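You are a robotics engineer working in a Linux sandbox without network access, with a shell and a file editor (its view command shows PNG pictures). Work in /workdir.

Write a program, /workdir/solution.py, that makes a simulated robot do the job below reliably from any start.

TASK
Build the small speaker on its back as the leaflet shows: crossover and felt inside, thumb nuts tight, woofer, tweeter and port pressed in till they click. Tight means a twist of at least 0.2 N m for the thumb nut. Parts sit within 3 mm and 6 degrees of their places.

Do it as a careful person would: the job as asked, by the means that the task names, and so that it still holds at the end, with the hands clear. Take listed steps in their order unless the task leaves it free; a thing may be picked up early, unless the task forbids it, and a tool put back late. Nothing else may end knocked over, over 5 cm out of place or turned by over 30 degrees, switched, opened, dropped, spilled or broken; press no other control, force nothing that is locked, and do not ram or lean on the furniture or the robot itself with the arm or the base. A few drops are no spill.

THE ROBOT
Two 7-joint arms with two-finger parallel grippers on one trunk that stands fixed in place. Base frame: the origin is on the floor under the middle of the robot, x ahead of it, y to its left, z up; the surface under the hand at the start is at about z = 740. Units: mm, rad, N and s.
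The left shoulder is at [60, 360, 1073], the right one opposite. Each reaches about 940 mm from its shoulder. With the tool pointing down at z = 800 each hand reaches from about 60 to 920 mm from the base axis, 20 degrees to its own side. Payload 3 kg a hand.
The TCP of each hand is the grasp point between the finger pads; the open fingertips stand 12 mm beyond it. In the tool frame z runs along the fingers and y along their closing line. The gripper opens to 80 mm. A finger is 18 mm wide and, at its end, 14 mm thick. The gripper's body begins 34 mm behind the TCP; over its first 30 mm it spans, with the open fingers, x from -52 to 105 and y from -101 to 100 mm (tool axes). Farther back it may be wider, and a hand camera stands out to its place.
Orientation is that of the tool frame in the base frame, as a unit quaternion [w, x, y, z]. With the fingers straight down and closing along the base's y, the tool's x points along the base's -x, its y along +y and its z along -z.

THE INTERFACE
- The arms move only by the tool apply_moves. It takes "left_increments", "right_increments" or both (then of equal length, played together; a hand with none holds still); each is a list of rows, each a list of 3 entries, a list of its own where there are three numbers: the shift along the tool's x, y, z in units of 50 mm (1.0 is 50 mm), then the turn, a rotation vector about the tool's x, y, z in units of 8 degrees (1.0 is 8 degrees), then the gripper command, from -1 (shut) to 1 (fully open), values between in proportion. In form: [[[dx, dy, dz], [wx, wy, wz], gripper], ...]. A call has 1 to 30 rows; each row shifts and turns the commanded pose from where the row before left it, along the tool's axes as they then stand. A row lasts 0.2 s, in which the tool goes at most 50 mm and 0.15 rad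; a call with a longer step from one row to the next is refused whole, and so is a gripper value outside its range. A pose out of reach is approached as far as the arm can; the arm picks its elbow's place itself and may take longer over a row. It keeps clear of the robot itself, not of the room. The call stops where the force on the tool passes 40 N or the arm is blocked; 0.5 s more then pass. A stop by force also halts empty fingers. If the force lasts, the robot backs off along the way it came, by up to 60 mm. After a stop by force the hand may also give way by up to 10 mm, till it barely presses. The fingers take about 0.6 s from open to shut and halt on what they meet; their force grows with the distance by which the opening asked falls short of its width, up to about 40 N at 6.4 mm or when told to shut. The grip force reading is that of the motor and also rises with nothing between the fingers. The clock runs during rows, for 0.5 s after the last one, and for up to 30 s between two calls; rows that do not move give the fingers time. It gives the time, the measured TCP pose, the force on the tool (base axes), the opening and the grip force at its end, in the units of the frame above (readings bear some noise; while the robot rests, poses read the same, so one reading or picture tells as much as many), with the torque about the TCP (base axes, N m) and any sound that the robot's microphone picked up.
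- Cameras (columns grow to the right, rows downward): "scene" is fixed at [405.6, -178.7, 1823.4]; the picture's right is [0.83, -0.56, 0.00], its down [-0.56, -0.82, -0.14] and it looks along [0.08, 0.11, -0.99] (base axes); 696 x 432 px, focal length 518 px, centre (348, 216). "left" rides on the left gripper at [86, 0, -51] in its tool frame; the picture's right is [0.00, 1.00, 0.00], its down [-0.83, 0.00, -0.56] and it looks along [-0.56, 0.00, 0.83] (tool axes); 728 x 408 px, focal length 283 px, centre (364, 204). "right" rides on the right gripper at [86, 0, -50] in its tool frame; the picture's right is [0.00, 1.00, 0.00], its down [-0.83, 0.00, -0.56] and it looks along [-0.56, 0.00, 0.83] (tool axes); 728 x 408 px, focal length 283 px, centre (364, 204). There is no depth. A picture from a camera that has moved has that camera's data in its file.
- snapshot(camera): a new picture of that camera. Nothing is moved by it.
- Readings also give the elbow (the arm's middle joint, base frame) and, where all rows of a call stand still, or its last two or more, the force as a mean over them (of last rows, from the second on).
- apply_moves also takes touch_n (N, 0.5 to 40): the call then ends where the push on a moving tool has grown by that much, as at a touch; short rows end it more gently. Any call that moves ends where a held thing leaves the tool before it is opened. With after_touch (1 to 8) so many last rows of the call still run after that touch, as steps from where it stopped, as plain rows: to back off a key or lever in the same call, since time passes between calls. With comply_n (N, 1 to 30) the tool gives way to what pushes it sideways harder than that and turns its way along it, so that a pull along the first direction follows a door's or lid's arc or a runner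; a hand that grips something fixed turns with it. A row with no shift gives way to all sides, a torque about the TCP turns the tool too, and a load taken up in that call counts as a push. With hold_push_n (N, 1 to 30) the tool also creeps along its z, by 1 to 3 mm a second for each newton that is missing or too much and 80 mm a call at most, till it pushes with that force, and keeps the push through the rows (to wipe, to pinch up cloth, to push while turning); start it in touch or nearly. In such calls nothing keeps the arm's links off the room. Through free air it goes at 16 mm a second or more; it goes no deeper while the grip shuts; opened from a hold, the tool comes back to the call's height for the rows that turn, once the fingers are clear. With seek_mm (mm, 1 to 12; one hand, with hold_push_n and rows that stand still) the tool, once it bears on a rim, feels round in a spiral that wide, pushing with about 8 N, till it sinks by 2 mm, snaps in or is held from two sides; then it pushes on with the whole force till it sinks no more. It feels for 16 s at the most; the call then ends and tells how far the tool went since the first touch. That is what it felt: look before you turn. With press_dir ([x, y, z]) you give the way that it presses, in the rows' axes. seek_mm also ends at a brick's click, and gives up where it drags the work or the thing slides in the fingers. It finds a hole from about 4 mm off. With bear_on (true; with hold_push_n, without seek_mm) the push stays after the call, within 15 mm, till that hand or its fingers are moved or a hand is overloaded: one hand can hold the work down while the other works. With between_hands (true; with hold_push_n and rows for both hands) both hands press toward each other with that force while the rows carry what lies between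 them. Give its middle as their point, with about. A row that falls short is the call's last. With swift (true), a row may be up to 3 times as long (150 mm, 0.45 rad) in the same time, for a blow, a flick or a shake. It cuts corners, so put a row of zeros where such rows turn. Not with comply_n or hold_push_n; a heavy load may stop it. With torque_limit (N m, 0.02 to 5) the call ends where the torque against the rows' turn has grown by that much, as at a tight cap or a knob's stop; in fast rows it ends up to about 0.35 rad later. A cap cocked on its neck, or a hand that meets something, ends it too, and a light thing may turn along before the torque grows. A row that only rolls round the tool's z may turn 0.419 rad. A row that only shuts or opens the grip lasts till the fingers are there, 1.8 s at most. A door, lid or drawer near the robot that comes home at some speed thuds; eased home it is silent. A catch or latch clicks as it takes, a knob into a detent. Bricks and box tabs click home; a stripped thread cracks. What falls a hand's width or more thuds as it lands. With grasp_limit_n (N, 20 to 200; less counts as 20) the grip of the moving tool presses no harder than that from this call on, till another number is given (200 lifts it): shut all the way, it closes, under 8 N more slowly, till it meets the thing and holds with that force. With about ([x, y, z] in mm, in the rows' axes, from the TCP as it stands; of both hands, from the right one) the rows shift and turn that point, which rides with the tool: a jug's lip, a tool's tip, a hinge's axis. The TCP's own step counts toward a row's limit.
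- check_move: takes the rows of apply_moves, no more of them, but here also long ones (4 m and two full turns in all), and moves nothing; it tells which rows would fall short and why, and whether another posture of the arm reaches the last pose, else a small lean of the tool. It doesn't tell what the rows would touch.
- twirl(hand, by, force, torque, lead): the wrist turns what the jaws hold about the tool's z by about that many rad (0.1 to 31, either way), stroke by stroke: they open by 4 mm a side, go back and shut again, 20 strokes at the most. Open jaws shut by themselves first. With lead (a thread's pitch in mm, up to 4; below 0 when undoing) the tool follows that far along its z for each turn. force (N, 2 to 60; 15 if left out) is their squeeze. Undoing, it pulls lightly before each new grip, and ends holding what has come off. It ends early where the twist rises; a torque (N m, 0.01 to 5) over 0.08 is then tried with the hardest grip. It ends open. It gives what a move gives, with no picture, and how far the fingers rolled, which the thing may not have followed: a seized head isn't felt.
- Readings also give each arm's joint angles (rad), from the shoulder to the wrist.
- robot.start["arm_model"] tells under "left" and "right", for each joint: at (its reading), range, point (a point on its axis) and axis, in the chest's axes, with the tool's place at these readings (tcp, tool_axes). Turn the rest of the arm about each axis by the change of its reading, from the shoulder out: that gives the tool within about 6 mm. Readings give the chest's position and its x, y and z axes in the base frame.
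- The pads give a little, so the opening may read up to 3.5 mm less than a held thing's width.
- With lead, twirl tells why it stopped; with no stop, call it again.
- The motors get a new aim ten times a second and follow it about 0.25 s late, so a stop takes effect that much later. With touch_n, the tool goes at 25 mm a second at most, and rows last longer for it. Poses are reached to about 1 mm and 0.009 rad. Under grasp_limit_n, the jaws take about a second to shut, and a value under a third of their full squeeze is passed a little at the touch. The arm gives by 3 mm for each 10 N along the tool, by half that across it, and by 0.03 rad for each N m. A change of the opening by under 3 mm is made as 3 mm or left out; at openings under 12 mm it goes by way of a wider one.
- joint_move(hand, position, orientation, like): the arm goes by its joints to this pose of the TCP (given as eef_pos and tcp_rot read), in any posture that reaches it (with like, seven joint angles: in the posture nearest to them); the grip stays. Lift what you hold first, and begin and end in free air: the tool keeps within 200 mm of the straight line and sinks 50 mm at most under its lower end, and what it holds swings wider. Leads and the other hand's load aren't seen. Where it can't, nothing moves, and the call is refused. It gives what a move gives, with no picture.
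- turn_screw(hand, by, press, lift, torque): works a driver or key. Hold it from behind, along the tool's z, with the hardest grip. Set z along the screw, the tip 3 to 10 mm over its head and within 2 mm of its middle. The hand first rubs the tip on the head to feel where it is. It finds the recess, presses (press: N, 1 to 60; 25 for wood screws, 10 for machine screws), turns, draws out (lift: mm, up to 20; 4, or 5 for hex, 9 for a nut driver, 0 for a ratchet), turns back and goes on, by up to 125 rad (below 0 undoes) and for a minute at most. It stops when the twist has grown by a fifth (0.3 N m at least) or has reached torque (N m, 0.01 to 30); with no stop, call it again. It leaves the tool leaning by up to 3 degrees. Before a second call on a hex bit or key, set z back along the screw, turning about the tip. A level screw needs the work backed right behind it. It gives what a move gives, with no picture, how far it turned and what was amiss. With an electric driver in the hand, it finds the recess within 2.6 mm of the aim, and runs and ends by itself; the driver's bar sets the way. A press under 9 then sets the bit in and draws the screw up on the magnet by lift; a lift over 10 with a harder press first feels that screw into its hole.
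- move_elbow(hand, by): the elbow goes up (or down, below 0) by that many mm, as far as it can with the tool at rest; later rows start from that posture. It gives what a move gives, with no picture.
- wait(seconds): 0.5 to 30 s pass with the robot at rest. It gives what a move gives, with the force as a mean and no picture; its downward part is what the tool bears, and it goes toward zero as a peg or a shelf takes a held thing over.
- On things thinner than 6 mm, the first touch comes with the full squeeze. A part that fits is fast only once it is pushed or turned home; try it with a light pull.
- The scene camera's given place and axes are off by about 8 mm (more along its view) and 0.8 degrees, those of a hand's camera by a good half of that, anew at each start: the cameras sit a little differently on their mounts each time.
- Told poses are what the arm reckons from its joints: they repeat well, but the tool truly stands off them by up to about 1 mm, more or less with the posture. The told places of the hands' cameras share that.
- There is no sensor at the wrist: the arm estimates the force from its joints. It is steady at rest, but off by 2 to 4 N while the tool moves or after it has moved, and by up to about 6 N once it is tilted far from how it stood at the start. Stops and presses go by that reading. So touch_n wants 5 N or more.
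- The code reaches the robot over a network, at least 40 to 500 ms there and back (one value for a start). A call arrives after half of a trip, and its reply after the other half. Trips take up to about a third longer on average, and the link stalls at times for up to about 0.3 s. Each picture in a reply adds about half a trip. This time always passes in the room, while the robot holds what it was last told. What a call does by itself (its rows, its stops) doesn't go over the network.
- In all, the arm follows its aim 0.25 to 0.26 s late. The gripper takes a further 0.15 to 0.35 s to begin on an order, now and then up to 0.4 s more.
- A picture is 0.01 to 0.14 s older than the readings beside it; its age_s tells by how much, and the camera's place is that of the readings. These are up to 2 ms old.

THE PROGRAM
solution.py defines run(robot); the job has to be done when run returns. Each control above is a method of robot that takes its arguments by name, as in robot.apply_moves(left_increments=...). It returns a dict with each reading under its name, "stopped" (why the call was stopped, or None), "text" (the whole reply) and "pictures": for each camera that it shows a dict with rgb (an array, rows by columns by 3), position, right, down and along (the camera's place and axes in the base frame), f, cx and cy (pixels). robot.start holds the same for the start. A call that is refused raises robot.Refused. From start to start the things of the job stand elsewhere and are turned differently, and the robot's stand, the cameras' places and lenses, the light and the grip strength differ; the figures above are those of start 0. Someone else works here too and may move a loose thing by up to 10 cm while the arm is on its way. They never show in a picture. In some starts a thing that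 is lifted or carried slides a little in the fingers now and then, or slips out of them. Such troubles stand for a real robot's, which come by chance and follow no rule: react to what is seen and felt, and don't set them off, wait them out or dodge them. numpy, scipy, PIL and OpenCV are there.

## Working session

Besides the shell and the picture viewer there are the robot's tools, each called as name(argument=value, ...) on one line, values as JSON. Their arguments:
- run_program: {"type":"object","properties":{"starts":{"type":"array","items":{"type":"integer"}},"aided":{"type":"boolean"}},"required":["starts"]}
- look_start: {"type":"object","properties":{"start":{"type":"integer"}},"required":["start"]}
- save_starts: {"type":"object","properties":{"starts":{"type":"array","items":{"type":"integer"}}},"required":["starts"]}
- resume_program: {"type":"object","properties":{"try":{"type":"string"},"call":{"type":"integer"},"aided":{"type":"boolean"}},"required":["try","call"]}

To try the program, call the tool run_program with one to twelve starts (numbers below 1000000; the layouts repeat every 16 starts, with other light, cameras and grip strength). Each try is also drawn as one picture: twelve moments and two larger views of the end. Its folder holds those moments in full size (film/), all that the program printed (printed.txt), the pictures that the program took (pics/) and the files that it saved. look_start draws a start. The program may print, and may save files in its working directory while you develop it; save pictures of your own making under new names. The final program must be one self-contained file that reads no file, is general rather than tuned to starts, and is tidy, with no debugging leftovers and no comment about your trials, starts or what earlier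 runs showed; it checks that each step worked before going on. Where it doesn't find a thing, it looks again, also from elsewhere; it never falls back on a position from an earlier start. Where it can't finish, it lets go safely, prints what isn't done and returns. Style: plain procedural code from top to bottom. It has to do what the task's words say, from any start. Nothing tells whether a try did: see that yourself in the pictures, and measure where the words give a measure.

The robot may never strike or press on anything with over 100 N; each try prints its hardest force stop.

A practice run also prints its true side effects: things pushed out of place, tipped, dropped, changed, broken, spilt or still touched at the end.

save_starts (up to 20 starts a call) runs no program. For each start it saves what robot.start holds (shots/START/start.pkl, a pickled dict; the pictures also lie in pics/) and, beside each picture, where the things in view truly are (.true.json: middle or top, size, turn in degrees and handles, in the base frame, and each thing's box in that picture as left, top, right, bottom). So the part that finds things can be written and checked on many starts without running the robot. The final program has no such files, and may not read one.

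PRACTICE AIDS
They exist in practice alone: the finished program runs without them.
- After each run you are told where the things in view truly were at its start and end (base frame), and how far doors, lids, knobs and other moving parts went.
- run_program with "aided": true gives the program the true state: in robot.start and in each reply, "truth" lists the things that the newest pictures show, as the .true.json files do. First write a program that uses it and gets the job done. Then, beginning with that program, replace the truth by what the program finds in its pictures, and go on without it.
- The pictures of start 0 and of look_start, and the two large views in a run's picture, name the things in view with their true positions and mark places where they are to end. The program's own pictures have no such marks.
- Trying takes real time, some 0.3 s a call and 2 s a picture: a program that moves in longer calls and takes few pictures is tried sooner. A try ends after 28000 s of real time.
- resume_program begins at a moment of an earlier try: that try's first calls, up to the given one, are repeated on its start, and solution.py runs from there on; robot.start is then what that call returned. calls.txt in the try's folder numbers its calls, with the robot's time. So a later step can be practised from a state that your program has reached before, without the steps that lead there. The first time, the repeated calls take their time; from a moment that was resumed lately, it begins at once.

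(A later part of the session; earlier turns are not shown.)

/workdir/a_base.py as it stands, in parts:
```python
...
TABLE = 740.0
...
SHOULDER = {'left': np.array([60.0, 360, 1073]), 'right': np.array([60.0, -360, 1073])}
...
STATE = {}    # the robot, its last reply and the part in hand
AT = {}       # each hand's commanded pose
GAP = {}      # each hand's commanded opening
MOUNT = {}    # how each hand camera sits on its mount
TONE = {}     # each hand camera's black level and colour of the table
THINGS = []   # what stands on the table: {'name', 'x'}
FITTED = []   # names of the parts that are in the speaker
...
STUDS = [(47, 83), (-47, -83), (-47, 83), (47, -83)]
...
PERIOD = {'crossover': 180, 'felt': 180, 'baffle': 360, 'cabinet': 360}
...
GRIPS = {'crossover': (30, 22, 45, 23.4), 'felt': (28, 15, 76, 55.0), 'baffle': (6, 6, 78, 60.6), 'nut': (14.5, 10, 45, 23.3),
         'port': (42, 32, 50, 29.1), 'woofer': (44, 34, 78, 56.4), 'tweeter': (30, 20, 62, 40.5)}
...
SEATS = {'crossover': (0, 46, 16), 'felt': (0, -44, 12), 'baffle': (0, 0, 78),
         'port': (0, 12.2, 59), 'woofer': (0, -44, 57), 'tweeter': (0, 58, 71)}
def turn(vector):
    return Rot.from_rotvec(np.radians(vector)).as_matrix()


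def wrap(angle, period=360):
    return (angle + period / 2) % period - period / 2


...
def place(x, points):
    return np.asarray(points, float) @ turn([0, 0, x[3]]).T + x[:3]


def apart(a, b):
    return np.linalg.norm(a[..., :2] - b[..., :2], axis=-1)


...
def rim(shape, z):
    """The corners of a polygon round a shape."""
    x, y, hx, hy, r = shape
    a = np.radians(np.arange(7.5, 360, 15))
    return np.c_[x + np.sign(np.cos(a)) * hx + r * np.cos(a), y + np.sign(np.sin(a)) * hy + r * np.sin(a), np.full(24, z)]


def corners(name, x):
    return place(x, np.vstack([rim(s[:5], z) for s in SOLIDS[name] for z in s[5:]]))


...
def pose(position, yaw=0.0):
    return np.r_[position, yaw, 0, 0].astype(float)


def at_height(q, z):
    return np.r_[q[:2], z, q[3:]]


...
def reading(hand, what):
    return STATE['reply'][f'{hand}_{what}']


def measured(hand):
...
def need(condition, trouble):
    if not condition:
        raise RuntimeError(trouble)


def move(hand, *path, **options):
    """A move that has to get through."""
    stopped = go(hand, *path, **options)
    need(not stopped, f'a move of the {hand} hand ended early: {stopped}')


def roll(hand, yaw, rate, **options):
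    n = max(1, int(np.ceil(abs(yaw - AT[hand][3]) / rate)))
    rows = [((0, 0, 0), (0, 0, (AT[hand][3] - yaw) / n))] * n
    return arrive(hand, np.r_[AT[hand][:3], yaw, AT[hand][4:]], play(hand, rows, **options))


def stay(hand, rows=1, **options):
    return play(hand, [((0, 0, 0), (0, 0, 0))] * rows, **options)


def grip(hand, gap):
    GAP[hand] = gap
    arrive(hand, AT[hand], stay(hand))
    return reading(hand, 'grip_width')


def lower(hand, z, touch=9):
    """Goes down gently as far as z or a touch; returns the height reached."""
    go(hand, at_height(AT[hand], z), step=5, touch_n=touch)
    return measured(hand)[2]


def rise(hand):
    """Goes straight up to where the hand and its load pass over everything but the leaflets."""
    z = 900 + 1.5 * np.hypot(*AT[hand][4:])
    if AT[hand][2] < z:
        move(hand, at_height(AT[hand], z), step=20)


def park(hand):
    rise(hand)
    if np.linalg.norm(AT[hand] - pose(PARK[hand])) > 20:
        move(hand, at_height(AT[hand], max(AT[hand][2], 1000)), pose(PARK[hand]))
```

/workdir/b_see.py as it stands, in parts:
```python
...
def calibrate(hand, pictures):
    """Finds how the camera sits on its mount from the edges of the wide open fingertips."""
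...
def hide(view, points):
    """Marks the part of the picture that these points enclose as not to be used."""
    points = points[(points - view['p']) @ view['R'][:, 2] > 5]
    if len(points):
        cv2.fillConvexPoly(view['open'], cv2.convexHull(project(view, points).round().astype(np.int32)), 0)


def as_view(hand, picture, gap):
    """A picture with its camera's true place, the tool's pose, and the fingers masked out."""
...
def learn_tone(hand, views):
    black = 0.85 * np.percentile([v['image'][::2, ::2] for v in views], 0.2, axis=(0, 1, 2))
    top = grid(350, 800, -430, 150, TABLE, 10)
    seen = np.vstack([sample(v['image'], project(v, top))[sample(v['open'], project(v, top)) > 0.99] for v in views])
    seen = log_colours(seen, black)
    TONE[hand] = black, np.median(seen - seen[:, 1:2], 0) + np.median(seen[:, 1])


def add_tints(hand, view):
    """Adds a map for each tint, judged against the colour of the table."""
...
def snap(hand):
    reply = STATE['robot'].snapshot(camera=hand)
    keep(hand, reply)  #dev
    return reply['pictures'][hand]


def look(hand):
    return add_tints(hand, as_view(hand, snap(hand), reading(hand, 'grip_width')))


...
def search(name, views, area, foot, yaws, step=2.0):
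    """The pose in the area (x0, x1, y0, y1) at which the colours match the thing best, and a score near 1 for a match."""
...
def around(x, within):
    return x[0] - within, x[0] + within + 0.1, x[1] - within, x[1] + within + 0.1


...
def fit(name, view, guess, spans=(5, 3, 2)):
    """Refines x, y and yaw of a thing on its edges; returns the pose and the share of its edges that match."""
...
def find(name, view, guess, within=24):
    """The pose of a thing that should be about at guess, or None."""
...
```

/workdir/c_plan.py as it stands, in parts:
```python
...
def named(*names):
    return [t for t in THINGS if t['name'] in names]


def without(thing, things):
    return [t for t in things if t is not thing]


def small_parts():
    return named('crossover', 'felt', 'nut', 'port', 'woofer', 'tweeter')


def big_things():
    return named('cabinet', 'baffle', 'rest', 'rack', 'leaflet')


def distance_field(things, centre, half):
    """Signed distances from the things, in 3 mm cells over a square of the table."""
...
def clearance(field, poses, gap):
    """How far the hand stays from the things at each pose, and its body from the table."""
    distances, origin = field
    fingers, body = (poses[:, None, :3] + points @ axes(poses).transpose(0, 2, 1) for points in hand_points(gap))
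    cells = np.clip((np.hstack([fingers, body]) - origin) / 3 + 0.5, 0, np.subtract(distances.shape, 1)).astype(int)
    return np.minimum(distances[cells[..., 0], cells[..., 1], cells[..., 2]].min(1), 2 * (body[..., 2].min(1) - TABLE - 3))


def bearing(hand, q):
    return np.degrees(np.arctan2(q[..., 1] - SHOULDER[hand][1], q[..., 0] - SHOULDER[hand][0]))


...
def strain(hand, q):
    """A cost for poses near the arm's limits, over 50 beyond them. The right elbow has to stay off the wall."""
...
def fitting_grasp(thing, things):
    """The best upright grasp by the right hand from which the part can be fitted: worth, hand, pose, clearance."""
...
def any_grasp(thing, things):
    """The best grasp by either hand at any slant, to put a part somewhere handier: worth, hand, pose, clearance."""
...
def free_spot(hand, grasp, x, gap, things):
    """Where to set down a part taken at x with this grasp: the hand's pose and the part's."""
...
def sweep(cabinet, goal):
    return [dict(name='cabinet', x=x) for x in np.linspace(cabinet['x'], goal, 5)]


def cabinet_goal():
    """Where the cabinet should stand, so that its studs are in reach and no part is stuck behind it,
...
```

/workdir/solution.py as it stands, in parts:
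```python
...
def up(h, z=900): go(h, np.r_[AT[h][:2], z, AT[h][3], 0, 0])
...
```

```bash
cd /workdir && grep -h "heard" runs/020_start14/printed.txt | head -4 | cut -c1-400; cat > d_work.py <<'E'
# ---------------------------------------------------------------- looking over the table

def loose_counts():
    wanted = {'baffle': 1, 'woofer': 1, 'crossover': 1, 'felt': 1, 'port': 1, 'tweeter': 1, 'nut': 4}
    return [name for name, count in wanted.items() for _ in range(count - FITTED.count(name))]


def take_stock(views):
    """Finds all things anew, the large ones first; returns the names of those that it didn't find."""
    views = [dict(v, open=v['open'].copy()) for v in views]
    table = 280, 1000, -620, 300
    found, missing = [], []

    def enter(name, x):
        found.append(dict(name=name, x=x))
        for view in views:
            hide(view, corners(name, x))

    for name, area in (('leaflet', (700, 1080, -380, 130)), ('leaflet', (700, 1080, 280, 680)), ('rack', (480, 920, 80, 480))):
        x, score = search(name, views, area, TABLE, np.arange(-102, -77, 3), 4)
        if score > 0.4:
            enter(name, search(name, views, around(x, 6), TABLE, x[3] + np.arange(-2, 3), 1.5)[0])
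    closed = 'baffle' in FITTED
    x, score = search('baffle' if closed else 'cabinet', views, table, TABLE + 78 * closed,
                      named('cabinet')[0]['x'][3] + np.arange(-60, 61, 4) if FITTED else np.arange(-180, 180, 5), 4)
    note('stock cabinet', x, score)  #dev
    if score < 0.4:
        return ['cabinet']
    enter('cabinet', at_height(x, TABLE))
    for name in loose_counts():
        step = {'baffle': 4, 'crossover': 3, 'felt': 3}.get(name, 2)
        x, score = search(name, views, table, TABLE + 22 * (name == 'baffle'), np.arange(0, PERIOD.get(name, 1), 6), step)
        note('stock', name, x, '%.2f' % score, off_truth(name, x))  #dev
        if score > 0.42:
            enter(name, x)
        else:
            missing.append(name)
    THINGS[:] = found + named('rest')
    return missing


def survey():
    """Looks over the whole table, and from further places while something is missing."""
    tours = [{'left': [(400, 130, 0), (720, 130, 0)], 'right': [(410, -320, 0), (400, -60, 0), (720, -60, 0), (720, -320, 0)]},
             {'left': [(330, 150, 0), (620, 90, -90)], 'right': [(340, -200, 0), (560, -240, 90), (760, -200, 80), (700, -330, -90)]}]
    views = []
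    for tour in tours:
        for hand, stops in tour.items():
            park(other(hand))
            rise(hand)
            GAP[hand] = 80
            move(hand, at_height(AT[hand], 1040))
            pictures = []
            for x, y, yaw in stops:
                move(hand, pose([x, y, 1040], yaw))
                pictures.append(snap(hand))
            if hand not in MOUNT:
                calibrate(hand, pictures)
                learn_tone(hand, [as_view(hand, p, 80) for p in pictures])
            views += [add_tints(hand, as_view(hand, p, 80)) for p in pictures]
        missing = take_stock(views)
        if not missing:
            break
    need('cabinet' not in missing, 'the cabinet was not found')


def locate_speaker(view, within):
    cabinet = named('cabinet')[0]
    closed = 'baffle' in FITTED
    x = find('baffle' if closed else 'cabinet', view, cabinet['x'] + [0, 0, 78 * closed, 0], within)
    need(x is not None, 'the cabinet is not where it was')
    cabinet['x'] = at_height(x, TABLE)
    return cabinet['x']


# ---------------------------------------------------------------- picking up and putting down

def other(hand):
    return 'left' if hand == 'right' else 'right'


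def hover(hand, q):
    """Brings the hand over a pose, high enough to pass everything on the way."""
    park(other(hand))
    rise(hand)
    field = distance_field(big_things(), np.array([650, -100]), 480)
    for z in np.arange(900 + 1.5 * max(np.hypot(*q[4:]), np.hypot(*AT[hand][4:])), 1100, 20):
        if clearance(field, np.linspace(at_height(AT[hand], z), at_height(q, z), 15), 80).min() > 15:
            break
    move(hand, at_height(AT[hand], max(z, AT[hand][2])), at_height(q, max(z, q[2])))
    note('hover', hand, q, 'err', measured(hand) - AT[hand], 'elbow', reading(hand, 'elbow'))  #dev


def descend(hand, z, slack=3):
    need(lower(hand, z) < z + slack, f'the {hand} hand met something on its way down')


def carried(q, before, after):
    """The hand's pose q, moved as a thing moved from before to after."""
    spin = turn([0, 0, after[3] - before[3]])
    return np.r_[after[:3] + spin @ (q[:3] - before[:3]), q[3] + after[3] - before[3], spin[:2, :2] @ q[4:]]


def in_hand(name, view, offset):
    """Measures a part's pose in the upright right hand, starting from a guess."""
    hand = np.r_[view['tcp'], AT['right'][3]]
    x, match = fit(name, view, np.r_[place(hand, offset[:3]), hand[3] + offset[3]])
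    note('in hand', name, x, 'match %.2f' % match, 'err', off_truth(name, x))  #dev
    return np.r_[(x[:3] - hand[:3]) @ turn([0, 0, hand[3]]), x[3] - hand[3]], match


def pick(thing, hand, q):
    """Looks at a part from close by, corrects the grasp q and shuts the fingers on it."""
    name = thing['name']
    GAP[hand] = GRIPS[name][2]
    hover(hand, q)
    descend(hand, q[2] + (75 if name == 'baffle' else 30))
    x = find(name, look(hand), thing['x'])
    need(x is not None and apart(x, thing['x']) < 12, f'the {name} is not where it was')
    q, thing['x'] = carried(q, thing['x'], x), x
    move(hand, at_height(q, AT[hand][2]))
    descend(hand, q[2], slack=3 + np.hypot(*q[4:]) / 8)
    STATE['held'] = dict(thing=thing, hand=hand, grasp=at_height(q, AT[hand][2]))
    width = grip(hand, 0)
    note('picked', name, hand, q, 'err', measured(hand) - q, 'width', width, reading(hand, 'force'))  #dev
    need(width > GRIPS[name][3] - 4, f'the fingers missed the {name}')


def holding():
    held = STATE.get('held')
    return bool(held) and reading(held['hand'], 'grip_width') > 8


def let_go(hand, gap):
    STATE['held'] = None
    grip(hand, gap)
    rise(hand)


def put_down(keep_free=()):
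    """Sets the part in hand on a free spot of the table, or the baffle back on its rest."""
    thing, hand, grasp = (STATE['held'][key] for key in ('thing', 'hand', 'grasp'))
    name = thing['name']
    rise(hand)
    q, x = grasp, thing['x']
    if name != 'baffle':
        q, x = free_spot(hand, grasp, x, GRIPS[name][2], without(thing, THINGS) + list(keep_free))
    hover(hand, q)
    z = lower(hand, q[2], touch=6)
    note('put down', name, q, 'z', z, reading(hand, 'force'))  #dev
    need(z < q[2] + 15, f'the {name} met something on its way down')
    thing['x'] = x
    let_go(hand, GRIPS[name][2])


def relocate(thing, keep_free=()):
    """Moves a part to where the right hand can take it upright, after any small part that hinders that."""
    grasp = any_grasp(thing, THINGS)
    if grasp[3] < 6:
        freer = any_grasp(thing, big_things())
        for part in without(thing, small_parts()):
            room = clearance(distance_field([part], thing['x'], 240), freer[2][None], GRIPS[thing['name']][2])[0]
            if freer[3] > grasp[3] + 2 and room < 6:
                pick(part, *any_grasp(part, THINGS)[1:3])
                put_down(keep_free)
        grasp = any_grasp(thing, THINGS)
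    note('relocate', thing['name'], thing['x'], grasp)  #dev
    need(grasp[0] > -45, f"no hand can get at the {thing['name']}")
    pick(thing, *grasp[1:3])
    put_down(keep_free)


def handiest(hand, poses):
    """Of some poses, the one that strains the arm least."""
    poses = np.array(poses)
    return poses[strain(hand, poses).argmin()]


def place_cabinet():
    """Pulls the cabinet nearer by its end wall, where it is out of reach or shuts a part in."""
    cabinet = named('cabinet')[0]
    goal, in_way = cabinet_goal()
    note('cabinet goal', goal - cabinet['x'], [t['name'] for t in in_way])  #dev
    if apart(goal, cabinet['x']) < 1:
        return
    for thing in in_way:
        relocate(thing, sweep(cabinet, goal))
    before = cabinet['x']
    wall = min(place(before, [(0, 94, 74), (0, -94, 74)]), key=lambda point: point[0])
    q = handiest('right', [pose(wall, before[3] + half) for half in range(-540, 541, 180)])
    GAP['right'] = 40
    hover('right', at_height(q, 960))
    x = locate_speaker(look('right'), 24)
    q = carried(q, before, x)
    move('right', at_height(q, 900))
    descend('right', q[2])
    need(4 < grip('right', 0) < 14, "the fingers missed the cabinet's wall")
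    move('right', q + np.r_[goal[:2] - x[:2], 0, 0, 0, 0], step=8)
    cabinet['x'] = np.r_[goal[:3], x[3]]
    let_go('right', 40)
    move('right', at_height(AT['right'], 960))
    need(apart(locate_speaker(look('right'), 24), goal) < 12, 'the cabinet did not follow')


def baffle_grasp(baffle):
    """The fingers go into the woofer's and the tweeter's hole, the way round that also suits the cabinet."""
    x, cabinet = baffle['x'], named('cabinet')[0]['x']
    options = []
    for half in (0, 180):
        q = pose(place(x, (0, 11.4, GRIPS['baffle'][0])), wrap(x[3] + half))
        options.append((strain('right', q) + strain('right', pose(place(cabinet, (0, 11.4, 84)), wrap(cabinet[3] + half))), q))
    return min(options, key=lambda option: option[0])[1]


def fetch(name):
    """Takes a part upright with the right hand; returns its pose in the hand."""
    need(named(name), f'the {name} was not found')
    thing = max(named(name), key=lambda t: fitting_grasp(t, THINGS)[0])
    if name != 'baffle' and fitting_grasp(thing, THINGS)[0] < 4:
        relocate(thing)
    pick(thing, 'right', baffle_grasp(thing) if name == 'baffle' else fitting_grasp(thing, THINGS)[2])
    if name == 'baffle' and not named('rest'):
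        THINGS.append(dict(name='rest', x=at_height(thing['x'], TABLE)))
    view, q = look('right'), AT['right']
    offset, match = in_hand(name, view, np.r_[(thing['x'][:3] - view['tcp']) @ turn([0, 0, q[3]]), thing['x'][3] - q[3]])
    need(match > 0.4, f'the {name} sits badly in the fingers')
    rise('right')
    return offset


# ---------------------------------------------------------------- fitting the parts

def over_seat(name, seat, offset):
    """The right hand's pose that puts the part in hand on a seat."""
    x = named('cabinet')[0]['x']
    if name == 'nut':
        yaws = [stroke_ends(place(x, seat))[0]]
    elif name in PERIOD:
        yaws = x[3] - offset[3] + np.arange(-1080, 1081, PERIOD[name])
    else:
        yaws = x[3] + np.arange(-630, 631, 180)
    return handiest('right', [pose(place(x, seat) - turn([0, 0, yaw]) @ offset[:3], yaw) for yaw in yaws])


def look_past(name, offset):
    """A picture with the part in hand masked out, and that part's pose in the hand."""
    view = look('right')
    now, match = in_hand(name, view, offset)
    note('  offset', offset, now - offset)  #dev
    need(match > 0.4 and apart(now, offset) < 2 and abs(now[3] - offset[3]) < 3, f'the {name} slid in the fingers')
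    hand = np.r_[view['tcp'], AT['right'][3]]
    hide(view, corners(name, np.r_[place(hand, now[:3]), hand[3] + now[3]]))
    return view, now


def bring(name, seat):
    """Fetches a part and holds it just over the speaker, above its seat; returns the hand's height for the seat."""
    offset = fetch(name)
    q = over_seat(name, seat, offset)
    back = turn([0, 0, q[3]]) @ [30 if name == 'baffle' else -20, 0, 0]
    hover('right', pose(named('cabinet')[0]['x'][:3] + back + [0, 0, 250], q[3]))
    locate_speaker(look_past(name, offset)[0], 110)
    q = over_seat(name, seat, offset)
    need(strain('right', q) < 60, 'the speaker is out of reach')
    hover('right', q)
    descend('right', TABLE + 112 - offset[2])
    view, offset = look_past(name, offset)
    locate_speaker(view, 12)
    q = over_seat(name, seat, offset)
    move('right', at_height(q, AT['right'][2]))
    return q[2]


def set_in(z, slack):
    """Lowers the part in hand to height z, feeling for the way in if it lands on a rim."""
    reached = lower('right', z - 4, touch=6)
    note('set in', z, reached - z, reading('right', 'force'), report())  #dev
    if reached > z + slack:
        stay('right', 3, hold_push_n=8, seek_mm=4)
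        AT['right'] = measured('right')
        note('  seek', AT['right'], AT['right'][2] - z, STATE['reply']['stopped'], report())  #dev
    need(holding() and AT['right'][2] < z + slack, 'the part did not go into its place')


def count_as_fitted(name):
    FITTED.append(name)
    THINGS[:] = without(STATE['held']['thing'], THINGS)
    STATE['held'] = None


def confirm(name, seat):
    """Looks whether a part sits on its seat."""
    x = named('cabinet')[0]['x']
    move('right', at_height(AT['right'], 950))
    view = look('right')
    x = locate_speaker(view, 24)
    wanted = np.r_[place(x, seat), x[3]]
    found = find(name, view, wanted)
    note('CONFIRM', name, None if found is None else found - wanted, report())  #dev
    return found is not None and apart(found, wanted) < 3 and abs(found[3] - wanted[3]) < 6


def fit_crossover():
    set_in(bring('crossover', SEATS['crossover']), slack=3.5)
    count_as_fitted('crossover')
    let_go('right', 40)
    confirm('crossover', SEATS['crossover'])


def fit_felt():
    """The fingers can only open while their thick part is over the rim, so the felt sinks the last bit by itself."""
    bring('felt', SEATS['felt'])
    descend('right', TABLE + 62)
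    count_as_fitted('felt')
    let_go('right', 59)
    confirm('felt', SEATS['felt'])


def fit_baffle():
    set_in(bring('baffle', SEATS['baffle']), slack=2.5)
    count_as_fitted('baffle')
    let_go('right', 78)
    confirm('baffle', SEATS['baffle'])


def stroke_ends(point):
    """The yaws between which the right hand can roll over a point."""
    return min(100, 240 + point[1] / 2), bearing('right', point) - 105


def twist(readings=4):
    values = []
    for _ in range(readings):
        stay('right')
        values.append(reading('right', 'wrist_torque')[2])
    return np.mean(values)


def regrip(centre, yaw):
    grip('right', 36)
    need(not roll('right', yaw, 24), 'the hand could not roll back')
    move('right', pose(centre, yaw))
    need(grip('right', 19) > GRIPS['nut'][3] - 3, 'the fingers missed the nut')


def screw_down(stud):
    """Runs the nut down its six turns of thread stroke by stroke, slowly at the end, until the twist rises."""
    centre = place(named('cabinet')[0]['x'], (*stud, 93 + GRIPS['nut'][0]))
    high, low = stroke_ends(centre)
    turned = 0
    while turned < 10 * 360:
        start, slow = AT['right'][3], turned + high - low > 5.3 * 360
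        stopped = roll('right', low, 5 if slow else 24, torque_limit=0.22 if slow else 0.35)
        turned += start - AT['right'][3]
        note('stroke', int(turned), stopped, reading('right', 'wrist_torque'), reading('right', 'force'), report())  #dev
        seated = stopped and twist() > 0.15
        if seated or AT['right'][3] < low + 30:
            centre[2] = TABLE + 93 + GRIPS['nut'][0] - min(turned / 360, 6)
            regrip(centre, high if not seated else high - 60)
        if seated and tighten():
            return
    raise RuntimeError('the nut does not seat')


def tighten():
    """Turns on in small steps to about 0.3 N m, a little short of where the cabinet would swivel."""
    grip('right', 0)
    slack, most = twist(), 0
    for _ in range(14):
        roll('right', AT['right'][3] - 3.5, 5)
        most = max(most, twist() - slack)
        note('  tighten', slack, most, AT['right'][3], report())  #dev
        if most > 0.32:
            break
    return most > 0.26


def fit_nut(stud):
    set_in(bring('nut', (*stud, 93)), slack=3)
    count_as_fitted('nut')
    grip('right', 19)
    screw_down(stud)
    let_go('right', 40)
    confirm('nut', (*stud, 87))


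def press_home():
    """Pushes down harder and harder until the part clicks."""
    for push in (20, 26, 32):
        stay('right', 8, hold_push_n=push)
        AT['right'] = measured('right')
        note('press', push, AT['right'], reading('right', 'force'), extra(), report())  #dev
        if any(sound in STATE['reply']['text'] for sound in ('snap', 'click')):
            return True
    return False


def fit_driver(name):
    set_in(bring(name, SEATS[name]), slack=4)
    need(press_home(), f'the {name} did not click')
    count_as_fitted(name)
    let_go('right', GRIPS[name][2])
    confirm(name, SEATS[name])


# ---------------------------------------------------------------- the job

def free_hands():
    """Sets down whatever is held, opens the fingers and takes both hands up."""
    if holding():
        put_down()
    STATE['held'] = None
    for hand in SHOULDER:
        if AT[hand][2] < 880 and GAP[hand] < reading(hand, 'grip_width') > 4:
            grip(hand, min(80, reading(hand, 'grip_width') + 12))
        rise(hand)


def attempt(title, step, *details):
    """Does a step; after any trouble it looks over the table and tries again."""
    for again in range(6):
        try:
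            if again or not THINGS:
                free_hands()
                survey()
            note('STEP', title)  #dev
            step(*details)
            return True
        except (RuntimeError, STATE['robot'].Refused) as trouble:
            print(f'{title}: {trouble}')
            note('TROUBLE', title, trouble, report())  #dev
    return False


def run(robot):
    STATE.update(robot=robot, reply=robot.start, held=None)
    for hand in SHOULDER:
        AT[hand], GAP[hand] = measured(hand), 80
    steps = [('cabinet within reach', place_cabinet), ('crossover', fit_crossover), ('felt', fit_felt), ('baffle', fit_baffle)]
    steps += [(f'thumb nut {i + 1}', fit_nut, stud) for i, stud in enumerate(STUDS)]
    steps += [(name, fit_driver, name) for name in ('port', 'woofer', 'tweeter')]
    steps = dev_steps(steps)  #dev
    while steps and attempt(*steps[0]):
        steps.pop(0)
    try:
        free_hands()
        for hand in SHOULDER:
            park(hand)
    except (RuntimeError, robot.Refused) as trouble:
        print(f'clearing the hands: {trouble}')
    print('Not done: ' + ', '.join(step[0] for step in steps) if steps else 'The speaker is built.')
    dump()  #dev
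E
cat > z_dev.py <<'E'


DEV = dict(true=[], keep=[], elbow=0)
TNAME={'speaker cabinet':'cabinet','crossover board':'crossover','felt block':'felt','baffle board':'baffle','woofer':'woofer','tweeter':'tweeter','port tube':'port','thumb nut':'nut','leaflet':'leaflet'}
def note(*a): print('%6.1f' % STATE['reply']['clock'], *a, file=open('log.txt', 'a'))
def extra(): return [l for l in STATE['reply']['text'].split('\n') if not l.startswith(('left_', 'right_', 'chest', 'clock', 'truth'))]
def trace(hand, n, options):
    r = STATE['reply']
    print('%6.1f' % r['clock'], hand, n, options, measured(hand), 'F', r[hand + '_force'], 'T', r[hand + '_wrist_torque'], 'w', r[hand + '_grip_width'], r[hand + '_finger_force'], 'elb', r[hand + '_elbow'], r[hand + '_joint angles'], r['stopped'], extra(), file=open('trace.txt', 'a'))
    DEV['elbow'] = min(DEV['elbow'], r['right_elbow'][1])
    if any(w in l for l in extra() for w in ('heard', 'leant', 'left the')): note('   EXTRA', hand, extra())
def keep(hand, reply):
    for t in reply.get('truth') or []:
        if t['name'] in TNAME:
            n = TNAME[t['name']]; x = np.r_[t['centre'][:2], t['foot_top_z'][0], t['yaw']].astype(float)
            if n == 'cabinet': x[:3] = place(x, np.array([0, -6., 0]))
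            DEV['true'] = [o for o in DEV['true'] if not (o[0] == n and (n != 'nut' or apart(o[1], x) < 20))] + [(n, x, t['tilt'])]
    DEV['keep'].append(dict(hand=hand, clock=reply['clock'], at=AT[hand].copy(), gap=reading(hand, 'grip_width'), truth=reply.get('truth'), fitted=list(FITTED), things=[dict(t) for t in THINGS]))
    note('   pic', len(DEV['keep']) - 1, hand, AT[hand])
    dump()
def off_truth(name, x):
    c = [o for o in DEV['true'] if o[0] == name]
    if not c: return ''
    o = min(c, key=lambda o: np.linalg.norm(o[1][:3] - x[:3])); d = x - o[1]; d[3] = wrap(d[3], PERIOD.get(name, 1e-3))
    return f'{d} tilt {o[2]}'
def report(): return ''
def dump():
    pickle.dump(dict(keep=DEV['keep'], mount=MOUNT, tone=TONE), open('keep.pkl', 'wb'))
def dev_steps(steps): return steps
E
cat > build.sh <<'E'
#!/bin/bash
# ./build.sh [extra.py] -> dev build ; ./build.sh final -> stripped
if [ "$1" = final ]; then cat a_base.py b_see.py c_plan.py d_work.py | grep -v '#dev$' > solution.py
else cat a_base.py b_see.py c_plan.py d_work.py z_dev.py $1 > solution.py; fi
python -m pyflakes solution.py 2>/dev/null || python -m py_compile solution.py; wc -l solution.py
E
./build.sh
```

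```text
    [ 678.3 -210.9  841.5] [-6.0, -1.7, 15.9] None ['heard: snap']
    [ 622.5 -211.1  839.6] [-9.5, -3.4, 20.9] None ['heard: snap']
    [ 725.5 -210.9  839.2] [-11.6, -2.9, 19.9] None ['heard: snap']
1131 solution.py
```

run_program(starts=[46,44,39,35], aided=true)

```text
start 46: the program crashed; ended at 4 s after 4 calls; force stops 0; side effects: none; picture: runs/021_start46/film.png
truly, at the start (base frame, mm): speaker cabinet middle [668.0, -210.0, 789.0], turned -90.0 degrees; crossover board middle [655.0, -67.0, 754.0], turned -95.0 degrees; felt block middle [757.0, -62.0, 753.0], turned -71.0 degrees; baffle board middle [690.0, -405.0, 766.0], turned -80.0 degrees; woofer middle [628.0, 40.0, 759.0], turned 59.0 degrees; tweeter middle [718.0, 29.0, 752.0], turned 140.0 degrees; port tube middle [428.0, -44.0, 758.0], turned 75.0 degrees; thumb nut middle [503.0, -285.0, 747.0], turned 118.0 degrees; thumb nut middle [481.0, -64.0, 747.0], turned 119.0 degrees; thumb nut middle [448.0, -419.0, 747.0], turned 108.0 degrees; thumb nut middle [438.0, -202.0, 747.0], turned 89.0 degrees; short glass valve middle [641.0, 205.0, 788.0], turned -90.0 degrees; metal valve middle [703.0, 145.0, 779.0], turned -90.0 degrees; transformer module middle [703.0, 205.0, 775.0], turned -90.0 degrees; tall glass valve middle [765.0, 205.0, 802.0], turned -90.0 degrees; lamp lens middle [572.0, 134.0, 754.0], turned -90.0 degrees
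truly, at the end (base frame, mm): speaker cabinet middle [668.0, -210.0, 789.0], turned -90.0 degrees; crossover board middle [655.0, -67.0, 754.0], turned -95.0 degrees; felt block middle [757.0, -62.0, 753.0], turned -71.0 degrees; baffle board middle [690.0, -405.0, 766.0], turned -80.0 degrees; woofer middle [628.0, 40.0, 759.0], turned 59.0 degrees; tweeter middle [718.0, 29.0, 752.0], turned 140.0 degrees; port tube middle [428.0, -44.0, 758.0], turned 75.0 degrees; thumb nut middle [503.0, -285.0, 747.0], turned 118.0 degrees; thumb nut middle [481.0, -64.0, 747.0], turned 119.0 degrees; thumb nut middle [448.0, -419.0, 747.0], turned 108.0 degrees; thumb nut middle [438.0, -202.0, 747.0], turned 89.0 degrees; lamp lens middle [572.0, 134.0, 754.0], turned -90.0 degrees; control knob middle [572.0, 181.0, 754.0], turned -90.0 degrees; control knob middle [572.0, 228.0, 754.0], turned -90.0 degrees; short glass valve middle [641.0, 205.0, 788.0], turned -90.0 degrees; control knob middle [572.0, 275.0, 754.0], turned -90.0 degrees
Traceback (most recent call last):
  File "solution.py", line 1093, in run
    while steps and attempt(*steps[0]):
                    ~~~~~~~^^^^^^^^^^^
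  File "solution.py", line 1075, in attempt
    survey()
    ~~~~~~^^
  File "solution.py", line 706, in survey
    pictures.append(snap(hand))
                    ~~~~^^^^^^
  File "solution.py", line 388, in snap
    keep(hand, reply)  #dev
    ~~~~^^^^^^^^^^^^^
  File "solution.py", line 1120, in keep
    DEV['keep'].append(dict(hand=hand, clock=reply['clock'], at=AT[hand].copy(), gap=reading(hand, 'grip_width'), truth=reply.get('truth'), fitted=list(FITTED), things=[dict(t) for t in THINGS]))
                                             ~~~~~^^^^^^^^^
KeyError: 'clock'

start 44: the program crashed; ended at 5 s after 4 calls; force stops 0; side effects: none; picture: runs/021_start44/film.png
truly, at the start (base frame, mm): speaker cabinet middle [665.0, -125.0, 789.0], turned -90.0 degrees; crossover board middle [426.0, 12.0, 754.0], turned -139.0 degrees; felt block middle [568.0, 28.0, 753.0], turned -84.0 degrees; baffle board middle [699.0, -303.0, 766.0], turned -103.0 degrees; woofer middle [688.0, 95.0, 759.0], turned -50.0 degrees; tweeter middle [913.0, 114.0, 752.0], turned -144.0 degrees; port tube middle [772.0, 22.0, 758.0], turned 25.0 degrees; thumb nut middle [578.0, -309.0, 747.0], turned 80.0 degrees; thumb nut middle [496.0, -158.0, 747.0], turned 160.0 degrees; thumb nut middle [533.0, -308.0, 747.0], turned -164.0 degrees; thumb nut middle [469.0, -248.0, 747.0], turned 178.0 degrees; metal valve middle [703.0, 195.0, 779.0], turned -90.0 degrees; short glass valve middle [641.0, 255.0, 788.0], turned -90.0 degrees; tall glass valve middle [765.0, 255.0, 802.0], turned -90.0 degrees; transformer module middle [765.0, 195.0, 780.0], turned -90.0 degrees; transformer module middle [703.0, 255.0, 775.0], turned -90.0 degrees
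truly, at the end (base frame, mm): speaker cabinet middle [665.0, -125.0, 789.0], turned -90.0 degrees; crossover board middle [426.0, 12.0, 754.0], turned -139.0 degrees; felt block middle [568.0, 28.0, 753.0], turned -84.0 degrees; baffle board middle [699.0, -303.0, 766.0], turned -103.0 degrees; woofer middle [688.0, 95.0, 759.0], turned -50.0 degrees; tweeter middle [913.0, 114.0, 752.0], turned -144.0 degrees; port tube middle [772.0, 22.0, 758.0], turned 25.0 degrees; thumb nut middle [578.0, -309.0, 747.0], turned 80.0 degrees; thumb nut middle [496.0, -158.0, 747.0], turned 160.0 degrees; thumb nut middle [533.0, -308.0, 747.0], turned -164.0 degrees; thumb nut middle [469.0, -248.0, 747.0], turned 178.0 degrees; lamp lens middle [572.0, 184.0, 754.0], turned -90.0 degrees; control knob middle [572.0, 231.0, 754.0], turned -90.0 degrees; control knob middle [572.0, 278.0, 754.0], turned -90.0 degrees; short glass valve middle [641.0, 255.0, 788.0], turned -90.0 degrees; baffle rest middle [678.0, -298.0, 751.0], turned -103.0 degrees
Traceback (most recent call last):
  File "solution.py", line 1093, in run
    while steps and attempt(*steps[0]):
                    ~~~~~~~^^^^^^^^^^^
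  File "solution.py", line 1075, in attempt
    survey()
    ~~~~~~^^
  File "solution.py", line 706, in survey
    pictures.append(snap(hand))
                    ~~~~^^^^^^
  File "solution.py", line 388, in snap
    keep(hand, reply)  #dev
    ~~~~^^^^^^^^^^^^^
  File "solution.py", line 1120, in keep
    DEV['keep'].append(dict(hand=hand, clock=reply['clock'], at=AT[hand].copy(), gap=reading(hand, 'grip_width'), truth=reply.get('truth'), fitted=list(FITTED), things=[dict(t) for t in THINGS]))
                                             ~~~~~^^^^^^^^^
KeyError: 'clock'

start 39: the program crashed; ended at 5 s after 4 calls; force stops 0; side effects: none; picture: runs/021_start39/film.png
truly, at the start (base frame, mm): speaker cabinet middle [673.0, -61.0, 789.0], turned -82.0 degrees; crossover board middle [437.0, -50.0, 754.0], turned 80.0 degrees; felt block middle [918.0, 185.0, 753.0], turned 72.0 degrees; baffle board middle [596.0, -235.0, 766.0], turned -89.0 degrees; woofer middle [725.0, 80.0, 759.0], turned 51.0 degrees; tweeter middle [519.0, -6.0, 752.0], turned -109.0 degrees; port tube middle [440.0, 116.0, 758.0], turned 91.0 degrees; thumb nut middle [459.0, 68.0, 747.0], turned 108.0 degrees; thumb nut middle [601.0, 105.0, 747.0], turned -140.0 degrees; thumb nut middle [754.0, -308.0, 747.0], turned -116.0 degrees; thumb nut middle [678.0, -415.0, 747.0], turned -22.0 degrees; short glass valve middle [641.0, 305.0, 788.0], turned -90.0 degrees; metal valve middle [703.0, 245.0, 779.0], turned -90.0 degrees; transformer module middle [703.0, 305.0, 775.0], turned -90.0 degrees; control knob middle [572.0, 281.0, 754.0], turned -90.0 degrees; short glass valve middle [703.0, 365.0, 788.0], turned -90.0 degrees
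truly, at the end (base frame, mm): speaker cabinet middle [673.0, -61.0, 789.0], turned -82.0 degrees; crossover board middle [437.0, -50.0, 754.0], turned 80.0 degrees; felt block middle [918.0, 185.0, 753.0], turned 72.0 degrees; baffle board middle [596.0, -235.0, 766.0], turned -89.0 degrees; woofer middle [725.0, 80.0, 759.0], turned 51.0 degrees; tweeter middle [519.0, -6.0, 752.0], turned -109.0 degrees; port tube middle [440.0, 116.0, 758.0], turned 91.0 degrees; thumb nut middle [459.0, 68.0, 747.0], turned 108.0 degrees; thumb nut middle [601.0, 105.0, 747.0], turned -140.0 degrees; thumb nut middle [754.0, -308.0, 747.0], turned -116.0 degrees; thumb nut middle [678.0, -415.0, 747.0], turned -22.0 degrees; baffle rest middle [574.0, -236.0, 751.0], turned -89.0 degrees; lamp lens middle [572.0, 234.0, 754.0], turned -90.0 degrees; control knob middle [572.0, 281.0, 754.0], turned -90.0 degrees; control knob middle [572.0, 328.0, 754.0], turned -90.0 degrees; short glass valve middle [641.0, 305.0, 788.0], turned -90.0 degrees
Traceback (most recent call last):
  File "solution.py", line 1093, in run
    while steps and attempt(*steps[0]):
                    ~~~~~~~^^^^^^^^^^^
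  File "solution.py", line 1075, in attempt
    survey()
    ~~~~~~^^
  File "solution.py", line 706, in survey
    pictures.append(snap(hand))
                    ~~~~^^^^^^
  File "solution.py", line 388, in snap
    keep(hand, reply)  #dev
    ~~~~^^^^^^^^^^^^^
  File "solution.py", line 1120, in keep
    DEV['keep'].append(dict(hand=hand, clock=reply['clock'], at=AT[hand].copy(), gap=reading(hand, 'grip_width'), truth=reply.get('truth'), fitted=list(FITTED), things=[dict(t) for t in THINGS]))
                                             ~~~~~^^^^^^^^^
KeyError: 'clock'

start 35: the program crashed; ended at 4 s after 4 calls; force stops 0; side effects: none; picture: runs/021_start35/film.png
truly, at the start (base frame, mm): speaker cabinet middle [782.0, -142.0, 789.0], turned 74.0 degrees; crossover board middle [867.0, 5.0, 754.0], turned -108.0 degrees; felt block middle [568.0, -18.0, 753.0], turned -88.0 degrees; baffle board middle [782.0, -316.0, 766.0], turned -91.0 degrees; woofer middle [680.0, 96.0, 759.0], turned 10.0 degrees; tweeter middle [773.0, 104.0, 752.0], turned -50.0 degrees; port tube middle [556.0, -121.0, 758.0], turned 68.0 degrees; thumb nut middle [519.0, 72.0, 747.0], turned 9.0 degrees; thumb nut middle [736.0, 8.0, 747.0], turned -153.0 degrees; thumb nut middle [643.0, -315.0, 747.0], turned 44.0 degrees; thumb nut middle [578.0, -378.0, 747.0], turned -93.0 degrees; short glass valve middle [741.0, 255.0, 788.0], turned -90.0 degrees; control knob middle [672.0, 231.0, 754.0], turned -90.0 degrees; lamp lens middle [672.0, 184.0, 754.0], turned -90.0 degrees; control knob middle [672.0, 278.0, 754.0], turned -90.0 degrees; control knob middle [672.0, 325.0, 754.0], turned -90.0 degrees
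truly, at the end (base frame, mm): speaker cabinet middle [782.0, -142.0, 789.0], turned 74.0 degrees; crossover board middle [867.0, 5.0, 754.0], turned -108.0 degrees; felt block middle [568.0, -18.0, 753.0], turned -88.0 degrees; baffle board middle [782.0, -316.0, 766.0], turned -91.0 degrees; woofer middle [680.0, 96.0, 759.0], turned 10.0 degrees; tweeter middle [773.0, 104.0, 752.0], turned -50.0 degrees; port tube middle [556.0, -121.0, 758.0], turned 68.0 degrees; thumb nut middle [519.0, 72.0, 747.0], turned 9.0 degrees; thumb nut middle [736.0, 8.0, 747.0], turned -153.0 degrees; thumb nut middle [643.0, -315.0, 747.0], turned 44.0 degrees; thumb nut middle [578.0, -378.0, 747.0], turned -93.0 degrees; lamp lens middle [672.0, 184.0, 754.0], turned -90.0 degrees; control knob middle [672.0, 231.0, 754.0], turned -90.0 degrees; control knob middle [672.0, 278.0, 754.0], turned -90.0 degrees; baffle rest middle [761.0, -316.0, 751.0], turned -91.0 degrees; control knob middle [672.0, 325.0, 754.0], turned -90.0 degrees
Traceback (most recent call last):
  File "solution.py", line 1093, in run
    while steps and attempt(*steps[0]):
                    ~~~~~~~^^^^^^^^^^^
  File "solution.py", line 1075, in attempt
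    survey()
    ~~~~~~^^
  File "solution.py", line 706, in survey
    pictures.append(snap(hand))
                    ~~~~^^^^^^
  File "solution.py", line 388, in snap
    keep(hand, reply)  #dev
    ~~~~^^^^^^^^^^^^^
  File "solution.py", line 1120, in keep
    DEV['keep'].append(dict(hand=hand, clock=reply['clock'], at=AT[hand].copy(), gap=reading(hand, 'grip_width'), truth=reply.get('truth'), fitted=list(FITTED), things=[dict(t) for t in THINGS]))
                                             ~~~~~^^^^^^^^^
KeyError: 'clock'
```

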